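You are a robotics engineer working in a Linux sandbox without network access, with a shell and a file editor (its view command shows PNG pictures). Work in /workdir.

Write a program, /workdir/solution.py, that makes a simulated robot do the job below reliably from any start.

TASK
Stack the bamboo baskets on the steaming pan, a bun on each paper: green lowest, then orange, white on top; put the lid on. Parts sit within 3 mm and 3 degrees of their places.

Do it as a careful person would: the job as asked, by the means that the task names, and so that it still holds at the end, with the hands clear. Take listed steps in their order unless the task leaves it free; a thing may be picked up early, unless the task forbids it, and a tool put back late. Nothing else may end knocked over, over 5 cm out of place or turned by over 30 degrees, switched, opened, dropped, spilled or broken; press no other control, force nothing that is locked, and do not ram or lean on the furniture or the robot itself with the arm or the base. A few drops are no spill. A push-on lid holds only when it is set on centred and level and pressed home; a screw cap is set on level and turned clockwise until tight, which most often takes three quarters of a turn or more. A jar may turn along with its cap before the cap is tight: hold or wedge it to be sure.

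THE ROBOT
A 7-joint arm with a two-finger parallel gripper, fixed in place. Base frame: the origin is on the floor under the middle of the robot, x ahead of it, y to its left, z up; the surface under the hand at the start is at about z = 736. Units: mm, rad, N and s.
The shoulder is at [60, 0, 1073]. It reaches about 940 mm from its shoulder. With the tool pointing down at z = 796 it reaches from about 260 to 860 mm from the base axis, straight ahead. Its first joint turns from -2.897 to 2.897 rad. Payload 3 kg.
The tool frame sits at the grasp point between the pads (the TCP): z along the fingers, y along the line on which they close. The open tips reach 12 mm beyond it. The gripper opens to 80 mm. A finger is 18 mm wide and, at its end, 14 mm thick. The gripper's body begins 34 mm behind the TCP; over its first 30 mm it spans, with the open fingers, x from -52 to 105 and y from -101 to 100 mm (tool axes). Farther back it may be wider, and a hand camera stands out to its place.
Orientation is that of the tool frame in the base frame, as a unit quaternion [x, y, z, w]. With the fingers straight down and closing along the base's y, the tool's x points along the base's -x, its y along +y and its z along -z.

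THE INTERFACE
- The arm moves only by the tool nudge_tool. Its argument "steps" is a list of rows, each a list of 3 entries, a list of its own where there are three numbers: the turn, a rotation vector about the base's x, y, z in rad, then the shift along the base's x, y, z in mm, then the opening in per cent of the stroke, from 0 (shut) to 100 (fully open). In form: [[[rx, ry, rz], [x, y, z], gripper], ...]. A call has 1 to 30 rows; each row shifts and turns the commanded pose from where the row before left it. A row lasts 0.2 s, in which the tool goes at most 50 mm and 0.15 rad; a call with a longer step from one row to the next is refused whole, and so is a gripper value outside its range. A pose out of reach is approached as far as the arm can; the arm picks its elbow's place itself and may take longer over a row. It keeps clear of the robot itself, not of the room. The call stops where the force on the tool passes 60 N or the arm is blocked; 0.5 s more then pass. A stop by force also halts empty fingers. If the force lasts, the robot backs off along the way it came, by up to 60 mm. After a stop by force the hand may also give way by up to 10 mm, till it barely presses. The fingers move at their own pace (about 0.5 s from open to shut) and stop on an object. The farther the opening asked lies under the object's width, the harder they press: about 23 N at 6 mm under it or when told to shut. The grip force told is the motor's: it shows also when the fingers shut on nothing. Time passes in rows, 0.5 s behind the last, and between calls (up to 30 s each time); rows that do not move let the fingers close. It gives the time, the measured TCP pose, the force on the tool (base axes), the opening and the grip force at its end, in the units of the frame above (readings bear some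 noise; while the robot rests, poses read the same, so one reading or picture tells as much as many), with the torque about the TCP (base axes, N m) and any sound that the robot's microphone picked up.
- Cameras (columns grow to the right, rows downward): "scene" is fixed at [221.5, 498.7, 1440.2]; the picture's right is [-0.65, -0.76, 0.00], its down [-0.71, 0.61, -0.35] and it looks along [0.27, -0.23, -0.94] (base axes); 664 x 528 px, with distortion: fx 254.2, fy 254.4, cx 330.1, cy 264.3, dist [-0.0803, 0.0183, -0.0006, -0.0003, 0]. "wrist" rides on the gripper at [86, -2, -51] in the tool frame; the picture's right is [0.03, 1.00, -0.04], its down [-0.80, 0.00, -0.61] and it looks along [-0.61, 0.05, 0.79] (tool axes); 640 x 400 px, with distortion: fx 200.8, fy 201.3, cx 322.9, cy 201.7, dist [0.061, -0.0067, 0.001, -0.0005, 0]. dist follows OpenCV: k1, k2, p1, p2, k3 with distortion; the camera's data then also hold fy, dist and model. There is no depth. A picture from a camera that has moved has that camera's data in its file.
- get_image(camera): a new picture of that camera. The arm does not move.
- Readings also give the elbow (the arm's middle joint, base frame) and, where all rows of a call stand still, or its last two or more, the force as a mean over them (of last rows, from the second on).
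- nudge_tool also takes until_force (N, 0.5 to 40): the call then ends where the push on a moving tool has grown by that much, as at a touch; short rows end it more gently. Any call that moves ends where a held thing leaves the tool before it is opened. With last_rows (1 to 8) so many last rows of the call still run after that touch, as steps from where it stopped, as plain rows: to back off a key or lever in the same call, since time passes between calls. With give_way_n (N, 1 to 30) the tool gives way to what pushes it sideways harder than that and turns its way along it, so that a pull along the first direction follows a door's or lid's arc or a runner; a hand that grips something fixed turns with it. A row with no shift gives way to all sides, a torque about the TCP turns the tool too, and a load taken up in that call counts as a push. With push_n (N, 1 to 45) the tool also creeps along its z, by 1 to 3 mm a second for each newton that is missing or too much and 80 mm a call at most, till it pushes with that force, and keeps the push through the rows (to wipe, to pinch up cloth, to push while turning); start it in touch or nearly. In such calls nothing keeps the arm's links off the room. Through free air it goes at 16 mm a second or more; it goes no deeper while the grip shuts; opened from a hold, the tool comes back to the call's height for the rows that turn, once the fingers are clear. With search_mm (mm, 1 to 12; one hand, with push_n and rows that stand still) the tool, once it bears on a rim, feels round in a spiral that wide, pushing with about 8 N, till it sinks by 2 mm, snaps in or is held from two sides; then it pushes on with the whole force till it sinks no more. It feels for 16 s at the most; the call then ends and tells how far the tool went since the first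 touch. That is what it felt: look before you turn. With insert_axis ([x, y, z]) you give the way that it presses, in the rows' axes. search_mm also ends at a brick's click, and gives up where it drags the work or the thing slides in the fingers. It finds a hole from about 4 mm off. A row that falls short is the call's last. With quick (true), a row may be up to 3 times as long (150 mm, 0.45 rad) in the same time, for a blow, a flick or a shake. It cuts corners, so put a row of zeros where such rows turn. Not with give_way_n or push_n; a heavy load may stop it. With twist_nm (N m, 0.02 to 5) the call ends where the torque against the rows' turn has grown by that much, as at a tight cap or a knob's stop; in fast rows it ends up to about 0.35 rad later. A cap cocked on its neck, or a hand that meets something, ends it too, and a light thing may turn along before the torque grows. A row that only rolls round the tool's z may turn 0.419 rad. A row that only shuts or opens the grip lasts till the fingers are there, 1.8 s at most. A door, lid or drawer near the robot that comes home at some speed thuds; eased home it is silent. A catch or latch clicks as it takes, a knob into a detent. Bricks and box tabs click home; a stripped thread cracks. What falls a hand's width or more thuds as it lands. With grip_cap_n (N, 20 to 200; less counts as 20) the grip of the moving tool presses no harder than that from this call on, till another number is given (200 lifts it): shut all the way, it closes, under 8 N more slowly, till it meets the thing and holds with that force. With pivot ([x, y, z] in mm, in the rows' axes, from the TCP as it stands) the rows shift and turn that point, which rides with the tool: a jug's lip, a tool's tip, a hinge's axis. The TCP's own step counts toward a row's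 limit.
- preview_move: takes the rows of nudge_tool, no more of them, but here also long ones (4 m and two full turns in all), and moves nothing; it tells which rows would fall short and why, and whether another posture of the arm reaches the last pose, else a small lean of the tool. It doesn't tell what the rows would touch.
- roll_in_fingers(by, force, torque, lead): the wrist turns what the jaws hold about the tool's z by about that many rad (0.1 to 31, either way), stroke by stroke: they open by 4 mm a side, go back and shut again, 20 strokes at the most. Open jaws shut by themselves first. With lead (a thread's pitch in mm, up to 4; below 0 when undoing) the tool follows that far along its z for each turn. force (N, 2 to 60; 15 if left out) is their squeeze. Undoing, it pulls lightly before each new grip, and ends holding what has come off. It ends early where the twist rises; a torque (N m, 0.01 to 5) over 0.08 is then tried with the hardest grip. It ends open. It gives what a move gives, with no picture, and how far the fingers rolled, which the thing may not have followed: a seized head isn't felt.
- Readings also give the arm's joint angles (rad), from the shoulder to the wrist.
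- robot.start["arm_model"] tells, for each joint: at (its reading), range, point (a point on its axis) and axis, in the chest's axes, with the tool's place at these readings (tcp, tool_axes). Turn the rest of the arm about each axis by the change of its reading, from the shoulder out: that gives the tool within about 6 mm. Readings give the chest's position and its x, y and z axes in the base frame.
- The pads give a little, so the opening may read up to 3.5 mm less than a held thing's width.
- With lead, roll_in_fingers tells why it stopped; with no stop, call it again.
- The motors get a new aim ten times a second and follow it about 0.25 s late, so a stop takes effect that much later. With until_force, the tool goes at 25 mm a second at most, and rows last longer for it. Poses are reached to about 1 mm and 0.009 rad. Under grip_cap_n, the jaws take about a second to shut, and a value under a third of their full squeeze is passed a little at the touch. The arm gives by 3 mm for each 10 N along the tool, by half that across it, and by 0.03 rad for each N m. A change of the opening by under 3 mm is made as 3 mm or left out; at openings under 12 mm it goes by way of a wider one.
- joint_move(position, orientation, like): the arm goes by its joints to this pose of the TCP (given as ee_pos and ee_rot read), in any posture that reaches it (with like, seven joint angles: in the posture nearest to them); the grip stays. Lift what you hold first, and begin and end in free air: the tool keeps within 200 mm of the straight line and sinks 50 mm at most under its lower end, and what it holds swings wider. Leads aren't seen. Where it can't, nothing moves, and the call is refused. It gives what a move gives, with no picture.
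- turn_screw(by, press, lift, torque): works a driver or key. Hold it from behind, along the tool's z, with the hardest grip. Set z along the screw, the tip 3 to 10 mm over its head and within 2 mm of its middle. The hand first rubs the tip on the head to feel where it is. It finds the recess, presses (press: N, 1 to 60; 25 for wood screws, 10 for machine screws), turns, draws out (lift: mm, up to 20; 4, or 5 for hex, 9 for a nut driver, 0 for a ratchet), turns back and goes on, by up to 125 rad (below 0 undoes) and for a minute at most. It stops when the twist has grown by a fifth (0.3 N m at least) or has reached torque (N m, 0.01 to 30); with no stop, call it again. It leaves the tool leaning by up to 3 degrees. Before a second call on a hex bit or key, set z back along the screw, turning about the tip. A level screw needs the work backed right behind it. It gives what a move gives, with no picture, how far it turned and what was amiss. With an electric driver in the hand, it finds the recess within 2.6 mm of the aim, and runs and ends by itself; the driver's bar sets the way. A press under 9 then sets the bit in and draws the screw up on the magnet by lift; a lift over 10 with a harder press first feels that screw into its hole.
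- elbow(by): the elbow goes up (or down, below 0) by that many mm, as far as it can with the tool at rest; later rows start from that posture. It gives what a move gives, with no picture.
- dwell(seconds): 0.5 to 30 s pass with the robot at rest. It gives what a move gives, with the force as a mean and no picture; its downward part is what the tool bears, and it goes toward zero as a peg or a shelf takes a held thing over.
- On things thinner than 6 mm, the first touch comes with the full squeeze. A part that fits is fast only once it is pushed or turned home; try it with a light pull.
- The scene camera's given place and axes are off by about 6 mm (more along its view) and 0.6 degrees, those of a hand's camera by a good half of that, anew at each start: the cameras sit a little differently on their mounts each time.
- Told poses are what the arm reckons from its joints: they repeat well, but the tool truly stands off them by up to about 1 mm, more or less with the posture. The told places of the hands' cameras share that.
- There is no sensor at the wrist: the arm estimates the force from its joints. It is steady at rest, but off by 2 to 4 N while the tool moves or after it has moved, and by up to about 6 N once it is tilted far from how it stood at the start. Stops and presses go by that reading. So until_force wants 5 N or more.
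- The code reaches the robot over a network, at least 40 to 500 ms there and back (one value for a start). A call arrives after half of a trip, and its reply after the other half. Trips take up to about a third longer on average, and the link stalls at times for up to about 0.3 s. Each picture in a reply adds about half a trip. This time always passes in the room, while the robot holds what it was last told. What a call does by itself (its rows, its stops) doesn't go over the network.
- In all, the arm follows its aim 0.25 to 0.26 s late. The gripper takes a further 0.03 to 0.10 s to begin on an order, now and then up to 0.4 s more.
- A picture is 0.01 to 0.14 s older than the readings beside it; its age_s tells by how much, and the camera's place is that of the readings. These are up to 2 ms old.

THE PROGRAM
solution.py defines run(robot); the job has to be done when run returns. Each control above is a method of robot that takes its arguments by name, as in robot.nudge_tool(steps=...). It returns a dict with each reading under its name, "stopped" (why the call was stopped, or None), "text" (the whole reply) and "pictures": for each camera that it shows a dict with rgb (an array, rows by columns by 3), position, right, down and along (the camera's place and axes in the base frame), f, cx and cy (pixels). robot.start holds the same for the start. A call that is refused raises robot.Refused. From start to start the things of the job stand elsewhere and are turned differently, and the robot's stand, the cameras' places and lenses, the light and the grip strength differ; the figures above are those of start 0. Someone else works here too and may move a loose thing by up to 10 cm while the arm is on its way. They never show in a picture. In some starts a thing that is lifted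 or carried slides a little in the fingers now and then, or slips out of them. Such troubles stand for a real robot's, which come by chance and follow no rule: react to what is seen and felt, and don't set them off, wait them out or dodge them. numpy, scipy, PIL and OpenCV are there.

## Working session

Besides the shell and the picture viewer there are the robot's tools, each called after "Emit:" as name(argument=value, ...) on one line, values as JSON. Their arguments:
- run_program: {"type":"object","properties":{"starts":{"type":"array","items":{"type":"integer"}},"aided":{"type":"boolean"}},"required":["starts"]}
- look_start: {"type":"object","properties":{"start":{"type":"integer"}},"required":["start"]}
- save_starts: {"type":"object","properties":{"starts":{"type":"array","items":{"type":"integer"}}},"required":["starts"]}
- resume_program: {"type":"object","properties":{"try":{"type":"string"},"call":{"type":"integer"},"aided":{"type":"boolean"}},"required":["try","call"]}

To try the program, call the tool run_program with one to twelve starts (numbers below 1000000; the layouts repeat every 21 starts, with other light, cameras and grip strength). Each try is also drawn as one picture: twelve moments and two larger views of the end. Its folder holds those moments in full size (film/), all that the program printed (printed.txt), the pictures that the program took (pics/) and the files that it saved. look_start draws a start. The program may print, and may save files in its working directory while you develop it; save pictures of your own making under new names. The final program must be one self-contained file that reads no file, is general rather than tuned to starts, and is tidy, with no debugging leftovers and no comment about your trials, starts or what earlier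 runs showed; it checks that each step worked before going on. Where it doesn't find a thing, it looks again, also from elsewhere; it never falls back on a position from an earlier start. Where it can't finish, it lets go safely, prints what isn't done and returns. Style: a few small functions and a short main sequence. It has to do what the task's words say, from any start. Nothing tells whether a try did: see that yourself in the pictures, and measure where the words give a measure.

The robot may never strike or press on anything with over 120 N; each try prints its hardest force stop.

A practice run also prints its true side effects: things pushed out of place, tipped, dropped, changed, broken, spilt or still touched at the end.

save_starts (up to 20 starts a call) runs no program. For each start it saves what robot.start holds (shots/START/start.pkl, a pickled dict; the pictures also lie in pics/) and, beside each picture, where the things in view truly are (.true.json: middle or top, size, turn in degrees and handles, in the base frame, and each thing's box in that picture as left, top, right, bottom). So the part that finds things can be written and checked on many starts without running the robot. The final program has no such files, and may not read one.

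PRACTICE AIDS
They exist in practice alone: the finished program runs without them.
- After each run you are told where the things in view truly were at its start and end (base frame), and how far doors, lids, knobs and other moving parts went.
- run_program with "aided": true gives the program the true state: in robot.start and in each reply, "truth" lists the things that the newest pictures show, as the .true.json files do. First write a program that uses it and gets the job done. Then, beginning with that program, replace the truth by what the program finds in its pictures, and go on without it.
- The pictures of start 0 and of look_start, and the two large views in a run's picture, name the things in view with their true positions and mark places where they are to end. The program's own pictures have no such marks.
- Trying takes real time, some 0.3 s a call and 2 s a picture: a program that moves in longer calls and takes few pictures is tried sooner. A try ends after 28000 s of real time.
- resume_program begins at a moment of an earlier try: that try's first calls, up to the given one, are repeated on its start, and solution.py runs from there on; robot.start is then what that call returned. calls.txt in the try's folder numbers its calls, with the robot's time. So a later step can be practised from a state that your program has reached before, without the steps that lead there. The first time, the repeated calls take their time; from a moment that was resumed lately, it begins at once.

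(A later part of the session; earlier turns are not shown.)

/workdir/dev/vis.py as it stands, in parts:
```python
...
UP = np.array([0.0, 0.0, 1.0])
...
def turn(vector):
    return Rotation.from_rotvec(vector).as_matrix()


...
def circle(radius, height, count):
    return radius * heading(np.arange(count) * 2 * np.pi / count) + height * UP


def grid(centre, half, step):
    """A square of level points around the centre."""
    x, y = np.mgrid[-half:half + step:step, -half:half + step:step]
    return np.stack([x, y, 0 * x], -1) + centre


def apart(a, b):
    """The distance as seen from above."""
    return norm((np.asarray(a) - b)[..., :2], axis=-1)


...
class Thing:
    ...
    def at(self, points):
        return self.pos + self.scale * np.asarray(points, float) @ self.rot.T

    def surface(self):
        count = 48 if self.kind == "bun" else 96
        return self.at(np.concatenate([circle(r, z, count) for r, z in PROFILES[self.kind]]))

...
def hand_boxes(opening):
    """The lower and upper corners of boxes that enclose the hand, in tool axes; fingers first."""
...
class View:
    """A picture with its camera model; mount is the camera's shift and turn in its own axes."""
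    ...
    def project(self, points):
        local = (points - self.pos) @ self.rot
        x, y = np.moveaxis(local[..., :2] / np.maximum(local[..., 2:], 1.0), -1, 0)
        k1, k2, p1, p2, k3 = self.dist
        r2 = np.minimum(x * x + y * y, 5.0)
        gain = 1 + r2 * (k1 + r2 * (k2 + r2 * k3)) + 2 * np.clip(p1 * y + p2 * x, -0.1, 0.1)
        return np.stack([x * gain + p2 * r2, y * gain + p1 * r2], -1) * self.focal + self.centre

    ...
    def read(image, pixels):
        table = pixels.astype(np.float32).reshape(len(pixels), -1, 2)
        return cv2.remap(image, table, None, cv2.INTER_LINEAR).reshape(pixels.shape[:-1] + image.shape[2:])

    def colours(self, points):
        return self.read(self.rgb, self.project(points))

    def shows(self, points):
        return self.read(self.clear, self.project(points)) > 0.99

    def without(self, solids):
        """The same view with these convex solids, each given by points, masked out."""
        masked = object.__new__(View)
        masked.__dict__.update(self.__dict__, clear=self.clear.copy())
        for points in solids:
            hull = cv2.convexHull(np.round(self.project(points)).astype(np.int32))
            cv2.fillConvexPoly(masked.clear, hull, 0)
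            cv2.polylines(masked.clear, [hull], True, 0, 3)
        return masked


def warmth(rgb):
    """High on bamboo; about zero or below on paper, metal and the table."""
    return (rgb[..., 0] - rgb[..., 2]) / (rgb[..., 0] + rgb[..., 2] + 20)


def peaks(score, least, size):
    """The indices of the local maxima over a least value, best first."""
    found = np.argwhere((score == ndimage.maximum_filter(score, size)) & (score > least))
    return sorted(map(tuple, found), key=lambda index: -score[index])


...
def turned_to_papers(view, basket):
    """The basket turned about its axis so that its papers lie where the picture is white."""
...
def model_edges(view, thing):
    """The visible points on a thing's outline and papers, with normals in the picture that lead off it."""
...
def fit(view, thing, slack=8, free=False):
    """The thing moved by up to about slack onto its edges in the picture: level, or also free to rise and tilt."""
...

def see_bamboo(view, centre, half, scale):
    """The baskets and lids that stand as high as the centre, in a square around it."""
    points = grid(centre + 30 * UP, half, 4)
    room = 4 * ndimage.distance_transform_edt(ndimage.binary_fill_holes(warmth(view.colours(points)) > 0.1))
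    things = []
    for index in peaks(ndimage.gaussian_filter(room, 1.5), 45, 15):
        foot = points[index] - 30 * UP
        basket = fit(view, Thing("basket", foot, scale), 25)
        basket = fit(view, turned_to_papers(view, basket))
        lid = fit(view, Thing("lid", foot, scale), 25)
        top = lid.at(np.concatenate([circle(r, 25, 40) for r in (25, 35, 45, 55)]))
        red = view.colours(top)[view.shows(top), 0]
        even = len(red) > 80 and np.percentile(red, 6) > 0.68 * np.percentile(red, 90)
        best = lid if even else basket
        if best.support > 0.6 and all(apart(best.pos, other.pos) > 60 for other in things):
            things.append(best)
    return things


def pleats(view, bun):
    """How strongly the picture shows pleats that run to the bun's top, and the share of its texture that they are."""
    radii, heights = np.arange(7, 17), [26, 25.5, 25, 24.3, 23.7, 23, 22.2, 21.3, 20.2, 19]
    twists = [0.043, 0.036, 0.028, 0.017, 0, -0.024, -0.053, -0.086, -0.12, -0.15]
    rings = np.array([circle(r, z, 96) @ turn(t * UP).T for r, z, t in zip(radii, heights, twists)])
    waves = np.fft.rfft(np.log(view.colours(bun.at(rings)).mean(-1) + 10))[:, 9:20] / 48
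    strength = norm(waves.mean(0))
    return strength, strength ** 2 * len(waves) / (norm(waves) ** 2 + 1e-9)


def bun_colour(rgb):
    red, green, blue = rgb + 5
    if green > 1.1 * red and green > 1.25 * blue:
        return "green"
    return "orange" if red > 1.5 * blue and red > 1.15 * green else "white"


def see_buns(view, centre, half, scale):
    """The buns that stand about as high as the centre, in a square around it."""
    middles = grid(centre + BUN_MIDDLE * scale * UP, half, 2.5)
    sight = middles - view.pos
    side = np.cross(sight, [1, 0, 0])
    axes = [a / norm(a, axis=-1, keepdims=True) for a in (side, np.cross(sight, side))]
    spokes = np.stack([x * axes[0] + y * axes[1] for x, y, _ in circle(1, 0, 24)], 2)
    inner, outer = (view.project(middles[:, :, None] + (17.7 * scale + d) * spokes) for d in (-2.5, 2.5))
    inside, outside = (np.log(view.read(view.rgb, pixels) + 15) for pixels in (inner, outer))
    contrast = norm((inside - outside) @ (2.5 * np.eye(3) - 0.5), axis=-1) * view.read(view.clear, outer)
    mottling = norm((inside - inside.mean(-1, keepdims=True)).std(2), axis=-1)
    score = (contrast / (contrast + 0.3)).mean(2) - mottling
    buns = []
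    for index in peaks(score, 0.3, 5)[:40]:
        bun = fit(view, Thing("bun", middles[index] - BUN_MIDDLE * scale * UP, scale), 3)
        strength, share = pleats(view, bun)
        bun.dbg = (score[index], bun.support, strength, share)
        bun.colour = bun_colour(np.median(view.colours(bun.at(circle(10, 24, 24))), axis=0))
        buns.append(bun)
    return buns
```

```bash
cd /workdir && cat > dev/common.py <<'E'
import pickle,glob,time,sys,itertools
from vis import *
np.set_printoptions(precision=2,suppress=True,linewidth=200)
cal=pickle.load(open('dev/cal.pkl','rb'))
def corners(box): return np.array(list(itertools.product(*box.T)))
def wview(r,l,m):
    v=View(r['pictures']['wrist'],m); R=Rotation.from_quat(l['ee_rot']).as_matrix()
    return v.without([corners(b)@R.T+l['ee_pos'] for b in hand_boxes(l['width'])[:6]]+[corners(np.array([[-21,-102,-60],[21,102,-34]]))@R.T+l['ee_pos']])
def kind(t):
    n=t['name']; return 'bun' if 'frozen' in n else 'basket' if 'bamboo' in n else 'lid' if 'lid' in n else 'pan' if 'pan' in n else 'other'
def draw(v,things,z=1):
    im=cv2.resize((v.rgb*(.5+.5*v.clear[...,None])).astype(np.uint8),None,fx=z,fy=z,interpolation=cv2.INTER_CUBIC)
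    for t in things:
        p,n=model_edges(v,t)
        for q in (v.project(p)+.5)*z-.5: cv2.circle(im,tuple(np.round(q).astype(int)),0 if z==1 else 1,{'basket':(255,0,0),'lid':(0,0,255),'bun':(255,0,255),'pan':(0,255,0)}[t.kind],-1)
    return im
def save(ims,name='dev/v1.png',cols=2):
    ims=list(ims)
    while len(ims)%cols: ims.append(ims[0]*0)
    cv2.imwrite(name,np.vstack([np.hstack(ims[i:i+cols]) for i in range(0,len(ims),cols)])[...,::-1])
E
cat > dev/t2.py <<'E'
from common import *
ims=[]
for f,(m,pan) in cal.items():
    L=pickle.load(open(f,'rb')); T=[t for t in L[0][1]['truth'] if kind(t) in('basket','lid')]
    for i,(n,r,l) in enumerate(L):
        if i not in (0,1,2,3,11,12): continue
        v=wview(r,l,m) if i else View(r['pictures']['scene'],np.zeros(6)); t0=time.time()
        th=see_bamboo(v,np.array([400,0,pan.pos[2]]),1000,pan.scale); out=[]
        for t in th:
            k=np.argmin([apart(t.pos,x['centre']) for x in T]); x=T[k]
            out.append('%d%s%s %.1f/%.2f'%(k,t.kind[0],'' if kind(x)==t.kind else '!!',apart(t.pos,x['centre']),t.support)+('/%d'%((np.degrees(np.arctan2(t.rot[1,0],t.rot[0,0]))-x['yaw']+60)%120-60) if t.kind=='basket' else ''))
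        print(f[9:16],i,'%.1fs'%(time.time()-t0),' | '.join(out))
        if i in(2,11) and len(ims)<6: ims.append(draw(v,th))
save(ims)
E
python3 dev/t2.py
```

```text
start10 0 0.2s 2b 13.2/0.95/0 | 1b 8.0/0.98/0 | 0b 10.7/0.82/0 | 3l 12.0/0.97
start10 1 0.1s 0b 1.1/0.98/0 | 1b 0.9/0.99/0 | 2b 1.0/1.00/0
start10 2 0.2s 1b 0.7/1.00/0 | 0b 1.3/0.98/0 | 2b 0.6/0.96/0
start10 3 0.1s 1b 1.4/1.00/0
start10 11 0.1s 2b 1.2/0.98/0 | 1b 0.8/0.97/0
start10 12 0.1s 2b 0.8/0.99/0 | 1b 0.7/0.96/0 | 3l 0.9/1.00
start13 0 0.2s 1b 8.3/0.99/0 | 0b 6.6/0.98/0 | 2b 5.1/1.00/0 | 3l 7.2/0.97
start13 1 0.2s 2b 0.4/0.96/0 | 0b 0.6/0.98/0 | 1b 1.2/1.00/0 | 3l 3.2/1.00
start13 2 0.2s 0b 0.8/0.96/0 | 2b 0.7/0.98/0 | 1b 1.7/1.00/0
start13 3 0.1s 1b 1.4/1.00/0
start13 11 0.2s 1b 0.4/0.96/0 | 0b 0.8/0.93/0 | 3l 1.2/1.00
start13 12 0.1s 1b 1.0/0.95/0 | 3l 0.9/0.97
start17 0 0.2s 2b 11.3/1.00/1 | 0b 4.8/0.99/0 | 1b 7.0/1.00/0 | 3l 2.4/0.83
start17 1 0.2s 2b 0.6/0.98/0 | 0b 0.9/0.99/0 | 1b 0.5/1.00/0 | 3l 2.3/0.95
start17 2 0.2s 2b 0.3/0.98/0 | 0b 0.7/0.99/0 | 1b 0.6/0.98/0 | 3l 3.3/0.90
start17 3 0.1s 0b 1.6/0.98/0 | 1b 1.8/1.00/0 | 3l 3.2/0.96
start17 11 0.2s 0b 0.9/0.98/0 | 1b 0.7/0.98/0 | 2l!! 559.2/0.61
start17 12 0.1s 1b 1.1/0.99/0 | 3l 1.3/0.96
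start22 0 0.2s 1b 26.4/0.79/4 | 0b 19.8/0.71/1 | 2b 18.6/0.64/0 | 3l 21.2/0.98
start22 1 0.2s 2b 1.1/0.97/0 | 0b 0.4/0.97/0 | 1b 0.9/0.99/0 | 3l 1.6/1.00
start22 2 0.2s 1b 0.9/1.00/0 | 0b 0.3/0.97/0 | 3l 1.1/1.00
start22 3 0.1s 
start22 11 0.1s 0b 2.0/0.97/0 | 1b 1.2/0.91/0 | 3l 2.2/1.00
start22 12 0.1s 3l 0.8/0.98
start23 0 0.2s 2b 7.7/1.00/1 | 0b 1.9/0.99/1 | 1b 2.3/1.00/0 | 3l 6.8/0.89
start23 1 0.2s 2b 0.8/1.00/0 | 0b 0.3/1.00/0 | 1b 1.1/0.99/0 | 3l 0.4/1.00
start23 2 0.2s 0b 0.6/1.00/0 | 2b 1.0/1.00/0 | 1b 0.5/1.00/0 | 3l 0.4/0.90
start23 3 0.1s 0b 1.5/0.99/0
start23 11 0.2s 1b 0.6/0.98/0 | 3l 1.0/1.00 | 2b 2.4/0.99/-1
start23 12 0.1s 2b 1.9/0.99/0 | 1b 0.6/0.99/0 | 3l 0.3/1.00
start24 0 0.2s 
start24 1 0.2s 1b 1.0/0.96/0 | 2b 1.6/0.97/-1 | 0b 1.3/0.97/0 | 3l 1.5/1.00
start24 2 0.2s 2b 1.0/0.93/0 | 0b 1.4/0.98/0 | 3l 0.9/0.97
start24 3 0.1s 2b 0.7/0.84/0
start24 11 0.2s 2b 1.2/0.89/0 | 0b 1.2/0.96/0 | 3l 1.1/0.83
start24 12 0.1s 2b 0.7/0.95/0 | 3l 1.0/0.92
start28 0 0.2s 0b 13.5/0.90/-1 | 2b 15.8/0.99/0 | 1b 16.2/0.94/0
start28 1 0.1s 2b 1.0/1.00/0 | 0b 1.0/0.98/0 | 1b 1.1/0.95/0
start28 2 0.2s 2b 1.3/0.99/0 | 0b 0.5/0.99/0 | 1b 0.6/0.97/0
start28 3 0.1s 2b 0.3/1.00/0
start28 11 0.1s 1b 1.1/0.98/0 | 3l 2.1/0.99
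start28 12 0.1s 1b 1.2/0.88/-1 | 3l 0.2/1.00
start6/ 0 0.2s 2b 4.8/0.98/0 | 0b 3.9/0.99/0 | 1b 2.8/0.96/0 | 3l 2.4/0.92
start6/ 1 0.1s 2b 1.6/0.97/0 | 0b 0.9/0.78/0
start6/ 2 0.1s 0b 1.6/0.65/0
start6/ 3 0.1s 2b 2.4/0.94/0
start6/ 11 0.1s 0b 0.7/0.95/0 | 1b 0.7/0.95/0 | 3l 1.7/0.97
start6/ 12 0.1s 
```

View /workdir/dev/v1.png

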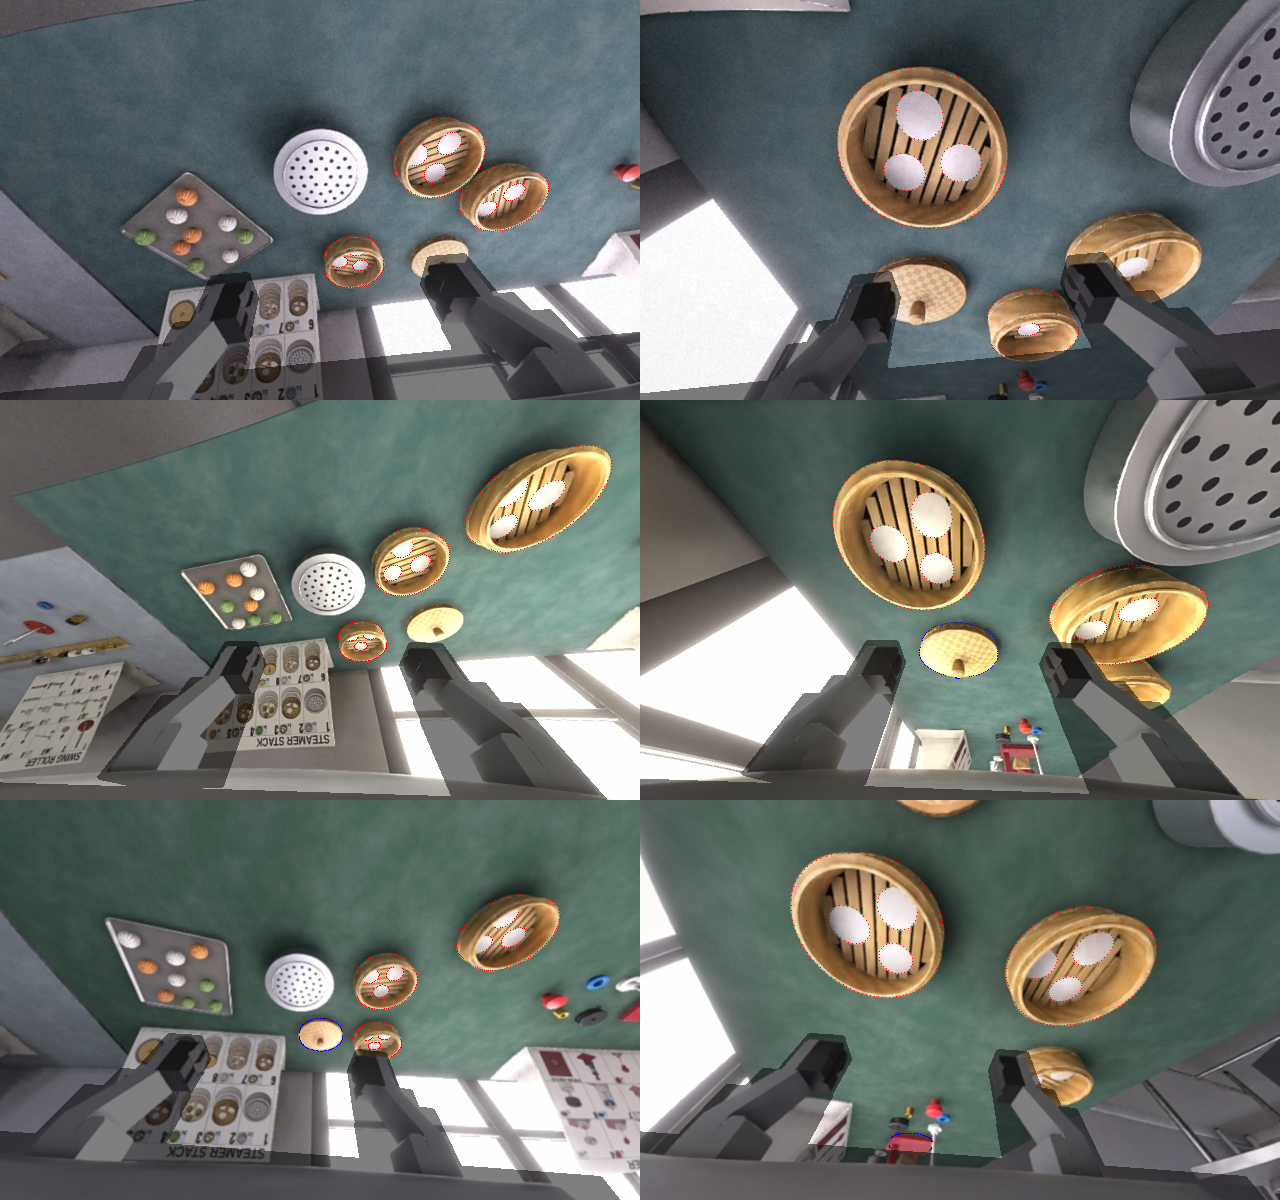

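```bash
cd /workdir && cat > dev/t3.py <<'E'
from common import *
ims=[]
for s,i in [(24,0),(6,12),(6,2),(6,1)]:
    f=f'runs/006_start{s}/log.pkl'; m,pan=cal[f]; n,r,l=pickle.load(open(f,'rb'))[i]
    v=wview(r,l,m) if i else View(r['pictures']['scene'],np.zeros(6))
    ims+=[cv2.resize(v.rgb.astype(np.uint8),(640,400))]
save(ims)
for f,(m,pan) in cal.items():
    L=pickle.load(open(f,'rb'));o=[]
    for i in (0,6,7,8,9,10):
        n,r,l=L[i]
        v=wview(r,l,m) if i else View(r['pictures']['scene'],np.zeros(6))
        c=np.median(v.colours(pan.at(np.r_[circle(27,58,40),circle(45,58,40)])),axis=0); o.append(c/c.mean())
    n,r,l=L[11]; v=wview(r,l,m); b=min(see_bamboo(v,np.array([400,0,pan.pos[2]]),1000,pan.scale),key=lambda t:norm(t.pos-v.pos)); c=v.colours(b.at(PAPERS)).mean(0)
    print(f[9:16],o[0],np.mean(o[1:],0),np.std(o[1:],0),'paper',c/c.mean())
E
python3 dev/t3.py
```

```text
start10 [1.   0.95 1.06] [1.   0.97 1.04] [0.   0.01 0.02] paper [1.02 0.96 1.01]
start13 [0.93 0.98 1.09] [1.02 1.   0.97] [0.01 0.01 0.01] paper [1.05 1.01 0.94]
start17 [1.01 0.98 1.  ] [0.99 0.98 1.03] [0.01 0.01 0.02] paper [1.02 0.98 0.99]
start22 [0.99 1.02 0.99] [1.02 1.   0.97] [0.01 0.01 0.01] paper [1.06 1.01 0.93]
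start23 [0.98 1.   1.02] [0.98 1.   1.02] [0. 0. 0.] paper [1.02 1.01 0.97]
start24 [0.95 0.98 1.07] [1.   1.01 0.99] [0.01 0.   0.01] paper [1.04 1.02 0.94]
start28 [1.   0.98 1.02] [1.02 0.97 1.01] [0.   0.01 0.01] paper [1.05 0.98 0.98]
start6/ [1.02 0.94 1.04] [0.98 1.   1.02] [0.02 0.   0.02] paper [1.01 1.01 0.98]
```

View /workdir/dev/v1.png

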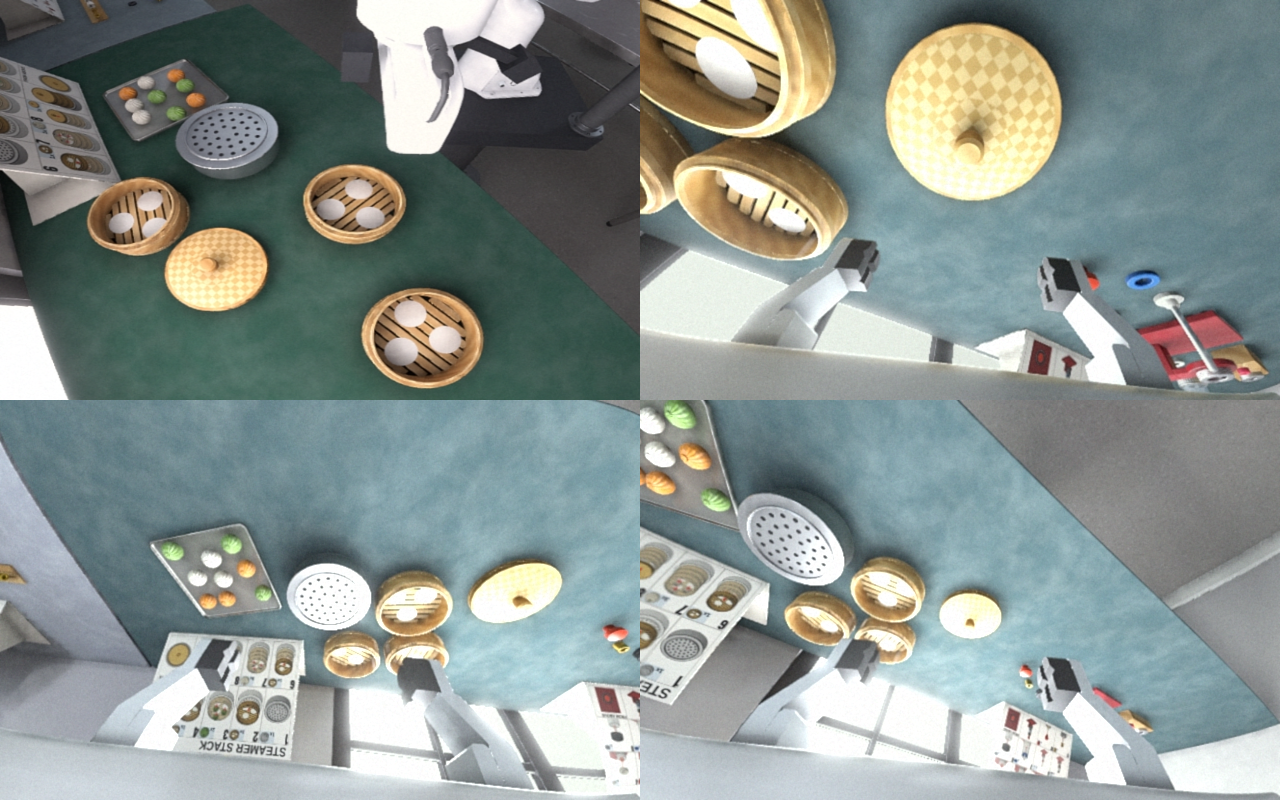

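```bash
cd /workdir && cat > dev/t3.py <<'E'
from common import *
ims=[]
for s,i in [(24,0),(6,12),(6,2),(6,1)]:
    f=f'runs/006_start{s}/log.pkl'; m,pan=cal[f]; n,r,l=pickle.load(open(f,'rb'))[i]
    view=wview(r,l,m) if i else View(r['pictures']['scene'],np.zeros(6))
    points = grid(np.array([400,0,pan.pos[2]]) + 30 * UP, 1000, 4)
    room = 4 * ndimage.distance_transform_edt(ndimage.binary_fill_holes(warmth(view.colours(points)) > 0.1))
    print(s,i,view.dist,view.focal,[t['centre'] for t in r['truth'] if kind(t) in ('lid','basket')]); th=[]
    for index in peaks(ndimage.gaussian_filter(room, 1.5), 45, 15):
        foot = points[index] - 30 * UP
        basket = fit(view, Thing("basket", foot, pan.scale), 25)
        basket = fit(view, turned_to_papers(view, basket))
        lid = fit(view, Thing("lid", foot, pan.scale), 25); th+=[lid,basket]
        top = lid.at(np.concatenate([circle(r, 25, 40) for r in (25, 35, 45, 55)]))
        red = view.colours(top)[view.shows(top), 0]
        print('  ',foot,room[index].round(),basket.pos,'%.2f'%basket.support,lid.pos,'%.2f'%lid.support,'%.2f'%(np.percentile(red, 6)/np.percentile(red, 90)))
    w=np.clip(warmth(view.rgb)*600+128,0,255).astype(np.uint8)
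    if s==6 and i!=1: ims+=[draw(view,th),np.dstack([w]*3)]
save(ims)
E
python3 dev/t3.py
```

```text
24 0 [-0.14  0.02  0.    0.    0.  ] [347.3 347.7] [[369.0, 440.0, 774.0], [274.0, 693.0, 774.0], [731.0, 481.0, 774.0], [582.0, 581.0, 777.0]]
   [740.   468.   746.29] 87.0 [734.51 470.6  746.29] 0.59 [732.22 474.   746.29] 0.45 0.34
   [364.   428.   746.29] 86.0 [364.62 430.18 746.29] 0.60 [364.77 434.4  746.29] 0.42 0.36
   [264.   692.   746.29] 87.0 [267.2  689.44 746.29] 0.57 [270.68 689.76 746.29] 0.39 0.27
   [576.   576.   746.29] 82.0 [569.62 576.67 746.29] 0.27 [582.08 576.64 746.29] 0.59 0.85
6 12 [ 0.05 -0.02  0.   -0.    0.  ] [215. 215.] [[223.0, 663.0, 760.0], [257.0, 844.0, 760.0], [419.0, 785.0, 760.0], [26.0, 725.0, 763.0]]
   [280.   812.   734.76] 85.0 [261.85 837.05 734.76] 0.26 [278.04 813.55 734.76] 0.06 0.27
6 2 [ 0.05 -0.02  0.   -0.    0.  ] [215. 215.] [[223.0, 663.0, 760.0], [257.0, 844.0, 760.0], [419.0, 785.0, 760.0], [26.0, 725.0, 763.0]]
   [224.   684.   734.76] 71.0 [221.6  663.75 734.76] 0.65 [219.37 667.64 734.76] 0.26 0.57
6 1 [ 0.05 -0.02  0.   -0.    0.  ] [215. 215.] [[223.0, 663.0, 760.0], [257.0, 844.0, 760.0], [419.0, 785.0, 760.0], [26.0, 725.0, 763.0]]
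   [440.   800.   734.76] 72.0 [418.7  783.43 734.76] 0.97 [452.08 822.75 734.76] 0.60 0.58
   [232.   680.   734.76] 72.0 [223.05 662.1  734.76] 0.78 [222.9  662.32 734.76] 0.55 0.58
```

View /workdir/dev/v1.png

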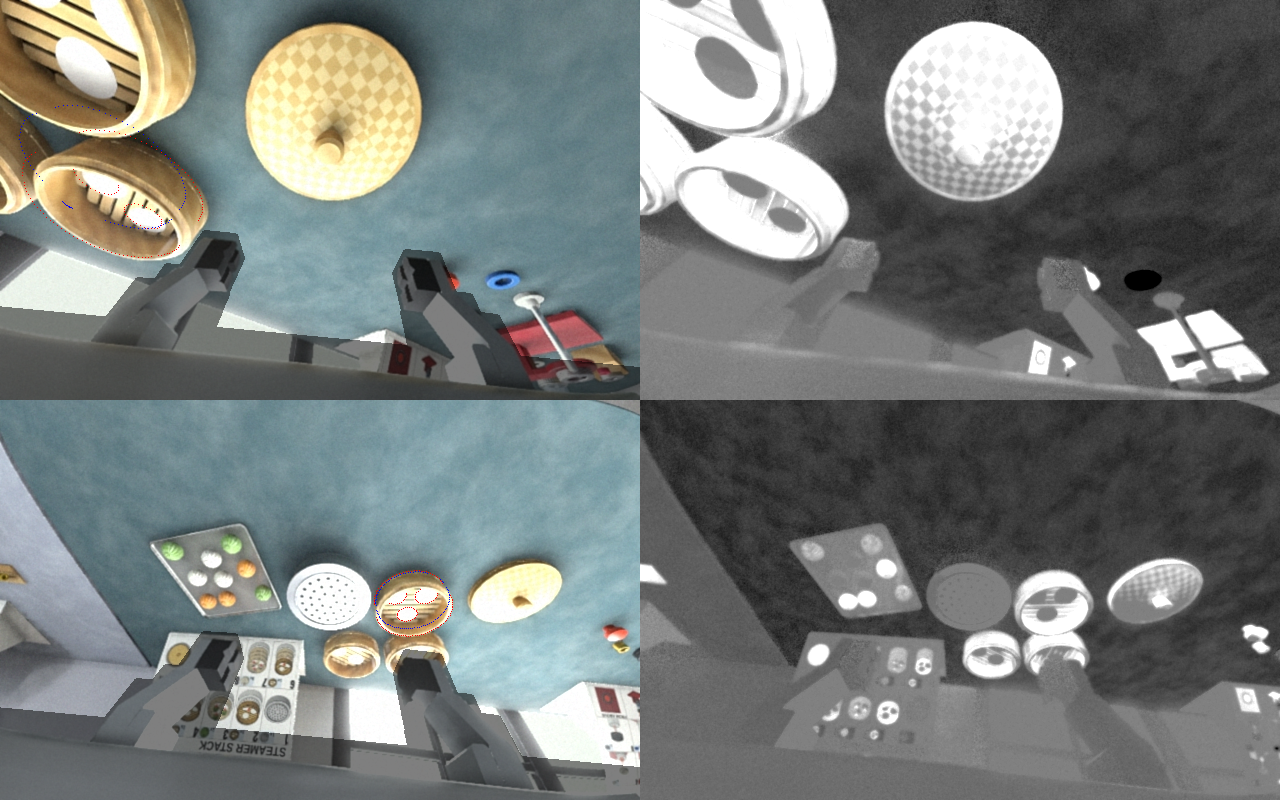

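```bash
cd /workdir && python3 - <<'E'
s=open('dev/vis.py').read()
a=s.index('def see_bamboo'); b=s.index('def pleats')
new='''def is_woven(view, lid):
    """Whether the picture is evenly straw-coloured where the lid's top would be."""
    top = lid.at(np.concatenate([circle(r, 25, 40) for r in (25, 35, 45, 55)]))
    red, green, _ = view.colours(top)[view.shows(top)].T
    return len(red) > 100 and np.percentile(red, 6) > 0.68 * np.percentile(red, 90) and green.sum() > 0.65 * red.sum()


def see_bamboo(view, centre, half, scale):
    """The baskets and lids that stand as high as the centre, in a square around it."""
    points = grid(centre + 30 * UP, half + 100, 4)
    warm = np.clip((warmth(view.colours(points)) - 0.03) / 0.07, 0, 1)
    radii = apart(grid(UP, 100, 4), UP) / scale
    wall, around = abs(radii - 66) < 7, abs(radii - 85) < 7
    score = cv2.filter2D(warm, -1, wall / wall.sum() - 0.5 * around / around.sum()) * view.overlooks(points)
    things = []
    for index in peaks(score, 0.4, 15):
        foot = points[index] - 30 * UP
        lid = fit(view, Thing("lid", foot, scale), 25)
        basket = fit(view, turned_to_papers(view, fit(view, Thing("basket", foot, scale), 25)))
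        best = lid if is_woven(view, lid) and lid.support > basket.support else basket
        if best.support > 0.7 and all(apart(best.pos, other.pos) > 60 for other in things):
            things.append(best)
    return things


'''
s=s[:a]+new+s[b:]
s=s.replace('''    def without(self, solids):''','''    def overlooks(self, points):
        """Whether the points are seen steeply enough to be placed well."""
        return apart(points, self.pos) < 1.7 * (self.pos[2] - points[..., 2])

    def without(self, solids):''')
open('dev/vis.py','w').write(s)
E
python3 dev/t2.py | grep -v " 0 0"
cat > dev/t4.py <<'E'
from common import *
rows=[]
for f,(m,pan) in cal.items():
    L=pickle.load(open(f,'rb')); T=[t for t in L[0][1]['truth'] if kind(t)=='bun']; o=[]
    for i,(n,r,l) in enumerate(L):
        if i==0: continue
        v=wview(r,l,m); t0=time.time()
        c=np.r_[v.pos[:2]+v.rot[:2,2]*200,pan.pos[2]+4*pan.scale]
        th=see_buns(v,c,400,pan.scale); got=set()
        for t in th:
            k=np.argmin([apart(t.pos,x['centre']) for x in T]); x=T[k]; d=apart(t.pos,x['centre'])
            rows.append((i,d,*t.dbg,norm(t.pos-v.pos),t.colour in x['name'],v.overlooks(t.pos),t.colour=='white',int(f[14:16].strip('/'))))
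            if d<4: got.add(k)
        vis=[k for k,x in enumerate(T) if v.overlooks(np.array(x['centre'])) and v.shows(np.array(x['centre'])+circle(20,0,8)).all()]
        o.append('%d/%d'%(len(got&set(vis)),len(vis)))
    print(f[9:16],o,'%.1f'%(time.time()-t0))
R=np.array(rows,float); np.save('dev/rows.npy',R)
R=R[R[:,8]>0]
for name,sel in [('near true',(R[:,1]<4)&(R[:,6]<300)),('far true',(R[:,1]<4)&(R[:,6]>=300)),('off',(R[:,1]>=4)&(R[:,1]<25)),('false',R[:,1]>=25)]:
    print(name,sel.sum(),'colour ok',R[sel,7].mean()); print(np.percentile(R[sel,1:6],[0,2,10,50,90,98,100],axis=0).T)
E
python3 dev/t4.py
```

```text
start10 1 0.3s 0b 1.1/0.98/0 | 1b 0.9/0.99/0 | 2b 1.0/1.00/0 | 3l 1.1/0.99
start10 2 0.3s 0b 1.3/0.98/0 | 1b 0.7/1.00/0 | 2b 0.6/0.96/0 | 3b!! 1.0/0.78/-6
start10 3 0.2s 1b 1.4/1.00/0 | 0b 0.7/0.97/0
start10 11 0.2s 1b 0.8/0.96/0 | 0b 0.8/0.99/0
start10 12 0.2s 1b 0.7/0.96/0 | 3l 0.9/1.00 | 2b 0.8/0.99/0
start13 1 0.4s 3l 3.2/1.00 | 1b 1.2/1.00/0 | 2b 0.4/0.96/0 | 0b 0.6/0.98/0
start13 2 0.3s 2b 0.7/0.98/0 | 1b 1.7/1.00/0 | 0b 0.8/0.96/0 | 3l 2.5/0.92
start13 3 0.2s 1b 1.3/1.00/0 | 0b 0.8/0.92/0
start13 11 0.2s 3l 1.2/1.00 | 1b 0.4/0.96/0 | 0b 0.8/0.93/0
start13 12 0.1s 3l 0.9/0.97 | 1b 1.0/0.95/0
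start17 1 0.2s 3l 2.4/0.95 | 0b 0.9/0.99/0 | 2b 0.6/0.98/0 | 1b 0.6/1.00/0
start17 2 0.2s 3l 3.3/0.90 | 2b 0.3/0.98/0 | 0b 0.7/0.99/0 | 1b 0.6/0.98/0
start17 3 0.3s 3l 3.2/0.95 | 0b 1.6/0.99/0 | 1b 1.8/1.00/0
start17 11 0.1s 1b 0.7/0.98/0 | 0b 0.9/0.98/0
start17 12 0.1s 3l 1.3/0.96 | 1b 1.1/0.99/0
start22 1 0.4s 3l 1.6/1.00 | 0b 0.4/0.97/0 | 2b 1.1/0.97/0 | 1b 0.9/0.99/0
start22 2 0.6s 3l 1.1/1.00 | 0b 0.3/0.97/0 | 1b 0.9/0.99/0 | 2b 1.4/0.95/0
start22 3 0.7s 1b 0.8/0.98/0
start22 11 0.2s 3l 2.2/1.00 | 1b 1.2/0.91/0 | 0b 2.0/0.97/0
start22 12 0.1s 3l 0.8/0.98
start23 1 0.3s 3l 0.4/1.00 | 2b 0.8/0.99/0 | 0b 0.3/1.00/0 | 1b 1.1/0.99/0
start23 2 0.4s 3l 0.4/0.90 | 0b 0.6/1.00/0 | 2b 1.0/1.00/0 | 1b 0.4/1.00/0
start23 3 0.3s 0b 1.5/0.99/0
start23 11 0.1s 1b 0.6/0.97/0 | 3l 1.0/1.00 | 2b 2.4/0.99/-1
start23 12 0.1s 3l 0.3/1.00 | 2b 1.9/0.99/0
start24 1 0.2s 3l 1.5/0.99 | 0b 1.3/0.97/0 | 1b 1.0/0.96/0 | 2b 1.6/0.97/-1
start24 2 0.3s 3l 0.9/0.97 | 0b 1.4/0.98/0 | 2b 1.0/0.93/-1 | 1b 1.3/0.97/0
start24 3 0.1s 2b 0.7/0.84/0
start24 11 0.2s 3l 1.1/0.83 | 2b 1.2/0.90/0 | 0b 1.2/0.97/0
start24 12 0.2s 3l 1.0/0.93 | 2b 0.7/0.95/0
start28 1 0.3s 0b 1.0/0.98/0 | 1b 1.1/0.95/0 | 2b 1.0/1.00/0 | 3l 1.2/1.00
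start28 2 0.3s 1b 0.6/0.97/0 | 0b 0.5/0.99/0 | 2b 1.3/0.99/0
start28 3 0.2s 2b 0.3/1.00/0
start28 11 0.1s 1b 1.1/0.98/0 | 3l 2.1/0.99 | 0b 1.0/0.97/0
start28 12 0.1s 3l 0.2/1.00 | 0b 0.3/0.95/0
start6/ 1 0.3s 0b 0.9/0.78/0 | 2b 1.6/0.98/0
start6/ 2 0.3s 2b 1.0/0.93/0 | 3l 1.9/0.95
start6/ 3 0.2s 2b 2.4/0.94/0
start6/ 11 0.3s 3l 1.7/0.97 | 1b 0.7/0.94/0 | 0b 0.7/0.95/0
start6/ 12 0.2s 3l 0.9/1.00 | 1b 1.0/0.87/0
start10 ['0/1', '7/9', '9/9', '8/8', '9/9', '6/6', '0/0', '7/7', '0/0', '0/0', '0/0', '0/0'] 0.9
start13 ['3/8', '9/9', '9/9', '8/8', '6/6', '7/7', '3/3', '8/8', '0/0', '0/0', '0/0', '0/0'] 0.9
start17 ['0/0', '7/9', '9/9', '8/8', '4/6', '6/6', '1/1', '7/7', '0/0', '1/1', '0/0', '0/0'] 0.8
start22 ['0/2', '9/9', '9/9', '7/8', '6/6', '6/6', '1/1', '7/7', '0/0', '0/0', '0/0', '0/0'] 0.9
start23 ['0/2', '8/9', '9/9', '9/9', '8/9', '5/5', '0/0', '7/8', '0/0', '0/0', '0/0', '0/0'] 0.9
start24 ['0/0', '8/9', '9/9', '8/8', '7/7', '7/7', '2/2', '8/8', '0/0', '0/0', '0/0', '0/0'] 0.9
start28 ['0/8', '9/9', '9/9', '9/9', '7/7', '6/6', '3/3', '7/7', '1/1', '1/1', '0/0', '0/0'] 0.9
start6/ ['0/4', '9/9', '9/9', '8/8', '8/8', '8/8', '4/4', '9/9', '0/0', '2/2', '0/0', '0/0'] 0.9
near true 131 colour ok 0.9541984732824428
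[[0.07 0.24 0.41 0.95 1.57 1.93 3.24]
 [0.48 0.53 0.61 0.69 0.73 0.77 0.79]
 [0.57 0.7  0.75 0.92 1.   1.   1.  ]
 [0.01 0.01 0.01 0.02 0.04 0.05 0.08]
 [0.03 0.04 0.05 0.09 0.17 0.25 0.29]]
far true 293 colour ok 0.962457337883959
[[0.12 0.24 0.44 1.09 1.83 2.37 4.  ]
 [0.47 0.53 0.59 0.67 0.73 0.76 0.79]
 [0.57 0.72 0.79 0.92 1.   1.   1.  ]
 [0.   0.   0.   0.01 0.02 0.03 0.24]
 [0.03 0.05 0.06 0.12 0.25 0.33 0.55]]
off 71 colour ok 0.8028169014084507
[[ 4.63  4.98  8.3  17.17 23.86 24.96 24.99]
 [ 0.39  0.41  0.43  0.48  0.58  0.66  0.69]
 [ 0.32  0.34  0.39  0.55  0.7   0.77  0.83]
 [ 0.    0.01  0.01  0.02  0.05  0.07  0.11]
 [ 0.08  0.09  0.13  0.27  0.45  0.54  0.73]]
false 2657 colour ok 0.26420775310500566
[[ 25.23  34.58 126.84 336.75 535.77 660.6  951.56]
 [  0.38   0.41   0.45   0.49   0.56   0.61   0.67]
 [  0.17   0.29   0.38   0.53   0.68   0.77   1.  ]
 [  0.     0.     0.01   0.02   0.07   0.15   0.29]
 [  0.02   0.05   0.1    0.24   0.44   0.58   0.89]]
```

```bash
cd /workdir && cat > dev/t5.py <<'E'
from common import *
D=[];ims=[]
radii=np.arange(5,18); heights=np.interp(radii,[4,7,12,16,18],[27.5,26,23.7,19,15])
for f,(m,pan) in cal.items():
    L=pickle.load(open(f,'rb')); T=[t for t in L[0][1]['truth'] if kind(t)=='bun']; o=[]
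    for i,(n,r,l) in enumerate(L):
        if i not in (2,3,4,5,6,8): continue
        v=wview(r,l,m)
        for x in T:
            b=Thing('bun',np.r_[x['centre'][:2],pan.pos[2]+4*pan.scale],pan.scale)
            if not(v.overlooks(b.pos) and v.shows(b.surface()).all()): continue
            b=fit(v,b,3); b.rot=turn(np.radians(x['yaw'])*UP)
            P=v.colours(b.at(np.array([circle(r,z,96) for r,z in zip(radii,heights)])))
            c=np.median(v.colours(b.at(circle(10,24,24))),axis=0)
            D.append((x['name'].split()[1],norm(b.pos-v.pos),apart(b.pos,v.pos)/(v.pos[2]-b.pos[2]),P,c,f[14:16],i))
            if bun_colour(c)!=D[-1][0]: print(D[-1][0],c,f[14:16],i)
pickle.dump(D,open('dev/buns.pkl','wb'))
for col in LAYERS:
    C=np.array([d[4] for d in D if d[0]==col])+5
    print(col,'g/r',np.percentile(C[:,1]/C[:,0],[0,5,50,95,100]),'r/b',np.percentile(C[:,0]/C[:,2],[0,5,50,95,100]),'g/b',np.percentile(C[:,1]/C[:,2],[0,5,50,95,100]))
N=[d for d in D if d[1]<260 and d[2]<.7]; print(len(N))
W=np.array([np.fft.rfft(np.log(d[3].mean(-1)+10))/48 for d in N])
print('spec',np.sqrt((abs(W[:,2:-1])**2).mean((0,1)))[:24]*100)
for k in (12,13,14,15,16): print(k,np.angle((W[:,1:,k]*W[:,:-1,k].conj()).mean(0))/k*100)
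ims=[cv2.resize(np.clip(d[3],0,255).astype(np.uint8),None,fx=4,fy=5,interpolation=cv2.INTER_CUBIC) for d in N[::4][:21]]
save(ims,cols=3)
E
python3 dev/t5.py
```

```text
green [154.73 164.99 129.55] 10 3
green [143.9  155.82 115.97] 10 3
green [157.84 172.26 123.29] 10 4
green [140.78 152.5  111.19] 10 4
green [136.25 148.95 106.34] 10 5
green [129.39 140.59 107.15] 10 5
green [148.58 162.14 114.92] 10 8
green [148.81 164.02 113.64] 13 2
green [124.55 135.98 102.25] 17 2
green [154.48 168.64 116.95] 28 2
green [142.05 154.65 109.58] 28 2
green [144.63 155.34 115.78] 28 2
green [176.37 190.89 136.87] 28 3
green [155.15 169.44 127.25] 28 3
green [155.2  166.48 131.56] 28 3
green [179.8  197.46 141.17] 28 4
green [171.11 187.81 135.25] 28 4
green [149.59 164.61 116.88] 28 5
green [144.41 158.62 112.23] 28 6
green [156.52 172.27 121.03] 28 8
green [158.21 173.51 124.9 ] 28 8
green g/r [1.06 1.08 1.16 1.23 1.25] r/b [1.17 1.19 1.27 1.41 1.44] g/b [1.26 1.33 1.5  1.66 1.72]
orange g/r [0.63 0.68 0.71 0.79 0.85] r/b [1.75 1.85 2.17 2.81 3.01] g/b [1.31 1.33 1.61 1.98 2.1 ]
white g/r [0.93 0.94 0.97 1.01 1.02] r/b [1.   1.01 1.06 1.15 1.18] g/b [0.97 0.98 1.04 1.11 1.13]
66
spec [1030.32   20.43    3.44    2.78    2.52    1.38    1.28    1.56    0.81    0.82    0.75    1.28    2.01    6.37    3.16    4.93    1.6     1.23    0.67    0.47    0.37    0.35    0.35    0.3 ]
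12 [-0.96 -0.5   0.04 -1.22 -1.64 -2.29 -1.14 -2.59 -2.89 -2.47 -2.29 -3.66]
13 [-0.29 -0.09 -0.26 -0.73 -1.47 -2.09 -2.2  -2.54 -2.87 -3.21 -3.48 -3.61]
14 [-1.01 -1.17 -0.51 -0.81 -0.77 -1.06 -1.35 -3.83 -3.34 -1.81 -1.7  -2.73]
15 [-0.13  0.04  0.12 -0.2  -0.52 -0.92 -1.73 -2.07 -2.16 -2.43 -2.89 -3.03]
16 [-3.43 -0.14  0.15 -0.34  0.24  0.3  -0.39 -2.72 -2.47 -2.62 -2.54 -2.55]
```

View /workdir/dev/v1.png

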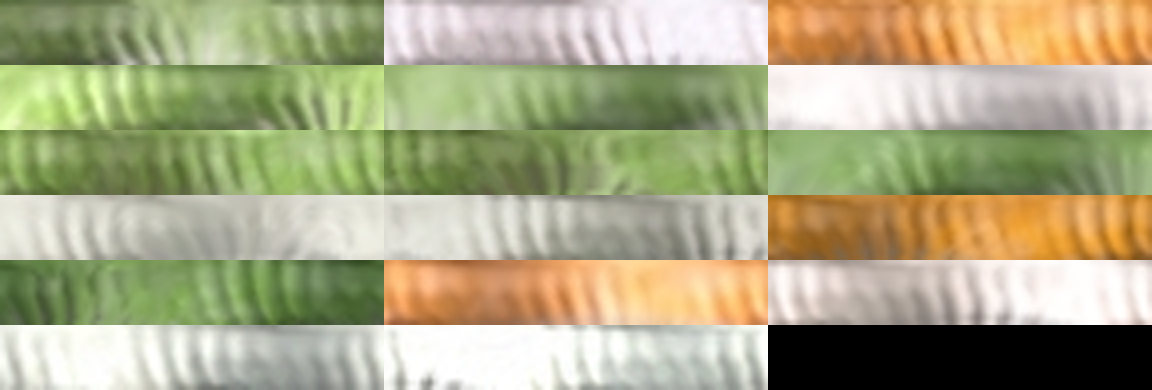

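```bash
cd /workdir && python3 - <<'E'
s=open('dev/vis.py').read()
a=s.index('def pleats'); b=s.index('def see_buns')
new='''def pleats(view, bun):
    """How strongly the picture shows pleats that wind to the bun's top, and their share of its texture."""
    radii = np.arange(7, 17)
    heights = np.interp(radii, [7, 12, 16], [26, 23.7, 19])
    rings = np.array([circle(r, z, 96) @ turn(0.002 * (r - 7) ** 2 * UP).T for r, z in zip(radii, heights)])
    waves = np.fft.rfft(np.log(view.colours(bun.at(rings)).mean(-1) + 10)) / 48
    strength = norm(waves[:, 11:18].mean(0))
    return strength, strength ** 2 * len(waves) / (norm(waves[:, 4:]) ** 2 + 1e-9)


def bun_colour(rgb):
    red, green, blue = rgb + 5
    if green < 1.2 * blue and red < 1.35 * blue:
        return "white"
    return "green" if green > 0.97 * red else "orange"


'''
s=s[:a]+new+s[b:]
s=s.replace("- mottling\n","- mottling - ~view.overlooks(middles)\n")
open('dev/vis.py','w').write(s)
E
python3 dev/t4.py; cat > dev/pl.py <<'E'
import numpy as np,cv2
R=np.load('dev/rows.npy'); R=R[R[:,8]>0]
im=np.full((400,1200,3),255,np.uint8)
for j,(a,b,fa,fb) in enumerate([(3,5,1,1),(2,5,1,1),(6,5,1/800,1)]):
    for r in R[np.argsort(-R[:,1])]:
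        c=((255,0,0) if r[9] else (0,160,0)) if r[1]<4 else (0,160,255) if r[1]<25 else (0,0,255)
        cv2.circle(im,(int(j*400+390*r[a]*fa),int(395-390*r[b]*fb)),2,c,-1)
    for k in range(11): cv2.line(im,(j*400+39*k,390),(j*400+39*k,400),0); cv2.line(im,(j*400,395-39*k),(j*400+10,395-39*k),0)
cv2.imwrite('dev/v1.png',im)
E
python3 dev/pl.py
```

```text
start10 ['0/1', '7/9', '9/9', '8/8', '9/9', '6/6', '0/0', '7/7', '0/0', '0/0', '0/0', '0/0'] 1.0
start13 ['3/8', '9/9', '9/9', '8/8', '6/6', '7/7', '3/3', '8/8', '0/0', '0/0', '0/0', '0/0'] 0.9
start17 ['0/0', '7/9', '9/9', '8/8', '4/6', '6/6', '1/1', '7/7', '0/0', '1/1', '0/0', '0/0'] 0.9
start22 ['0/2', '9/9', '9/9', '7/8', '6/6', '6/6', '1/1', '7/7', '0/0', '0/0', '0/0', '0/0'] 0.9
start23 ['0/2', '8/9', '9/9', '9/9', '8/9', '5/5', '0/0', '7/8', '0/0', '0/0', '0/0', '0/0'] 0.9
start24 ['0/0', '8/9', '9/9', '8/8', '7/7', '7/7', '2/2', '8/8', '0/0', '0/0', '0/0', '0/0'] 0.9
start28 ['0/8', '9/9', '9/9', '9/9', '7/7', '6/6', '3/3', '7/7', '1/1', '1/1', '0/0', '0/0'] 0.9
start6/ ['0/4', '9/9', '9/9', '8/8', '8/8', '8/8', '4/4', '9/9', '0/0', '2/2', '0/0', '0/0'] 0.8
near true 132 colour ok 1.0
[[0.07 0.24 0.41 0.96 1.56 1.8  2.48]
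 [0.4  0.49 0.6  0.68 0.73 0.77 0.79]
 [0.57 0.7  0.76 0.92 1.   1.   1.  ]
 [0.03 0.03 0.04 0.07 0.11 0.13 0.15]
 [0.02 0.09 0.3  0.61 0.77 0.82 0.86]]
far true 285 colour ok 1.0
[[0.12 0.23 0.44 1.09 1.83 2.34 4.  ]
 [0.47 0.53 0.58 0.67 0.73 0.76 0.79]
 [0.57 0.72 0.79 0.92 1.   1.   1.  ]
 [0.   0.   0.01 0.02 0.06 0.07 0.09]
 [0.01 0.01 0.03 0.18 0.48 0.56 0.66]]
off 124 colour ok 0.8306451612903226
[[ 4.94  5.51  9.59 17.97 23.71 24.93 24.99]
 [ 0.31  0.37  0.4   0.46  0.52  0.63  0.69]
 [ 0.28  0.32  0.37  0.52  0.66  0.74  0.83]
 [ 0.    0.    0.01  0.02  0.04  0.06  0.08]
 [ 0.    0.    0.    0.02  0.05  0.07  0.13]]
false 3289 colour ok 0.26755852842809363
[[ 25.1   33.02  52.71 310.65 516.39 653.67 951.56]
 [  0.3    0.39   0.43   0.48   0.55   0.61   0.67]
 [  0.     0.25   0.35   0.52   0.67   0.76   1.  ]
 [  0.     0.     0.     0.01   0.05   0.11   0.24]
 [  0.     0.     0.     0.01   0.04   0.09   0.17]]
```

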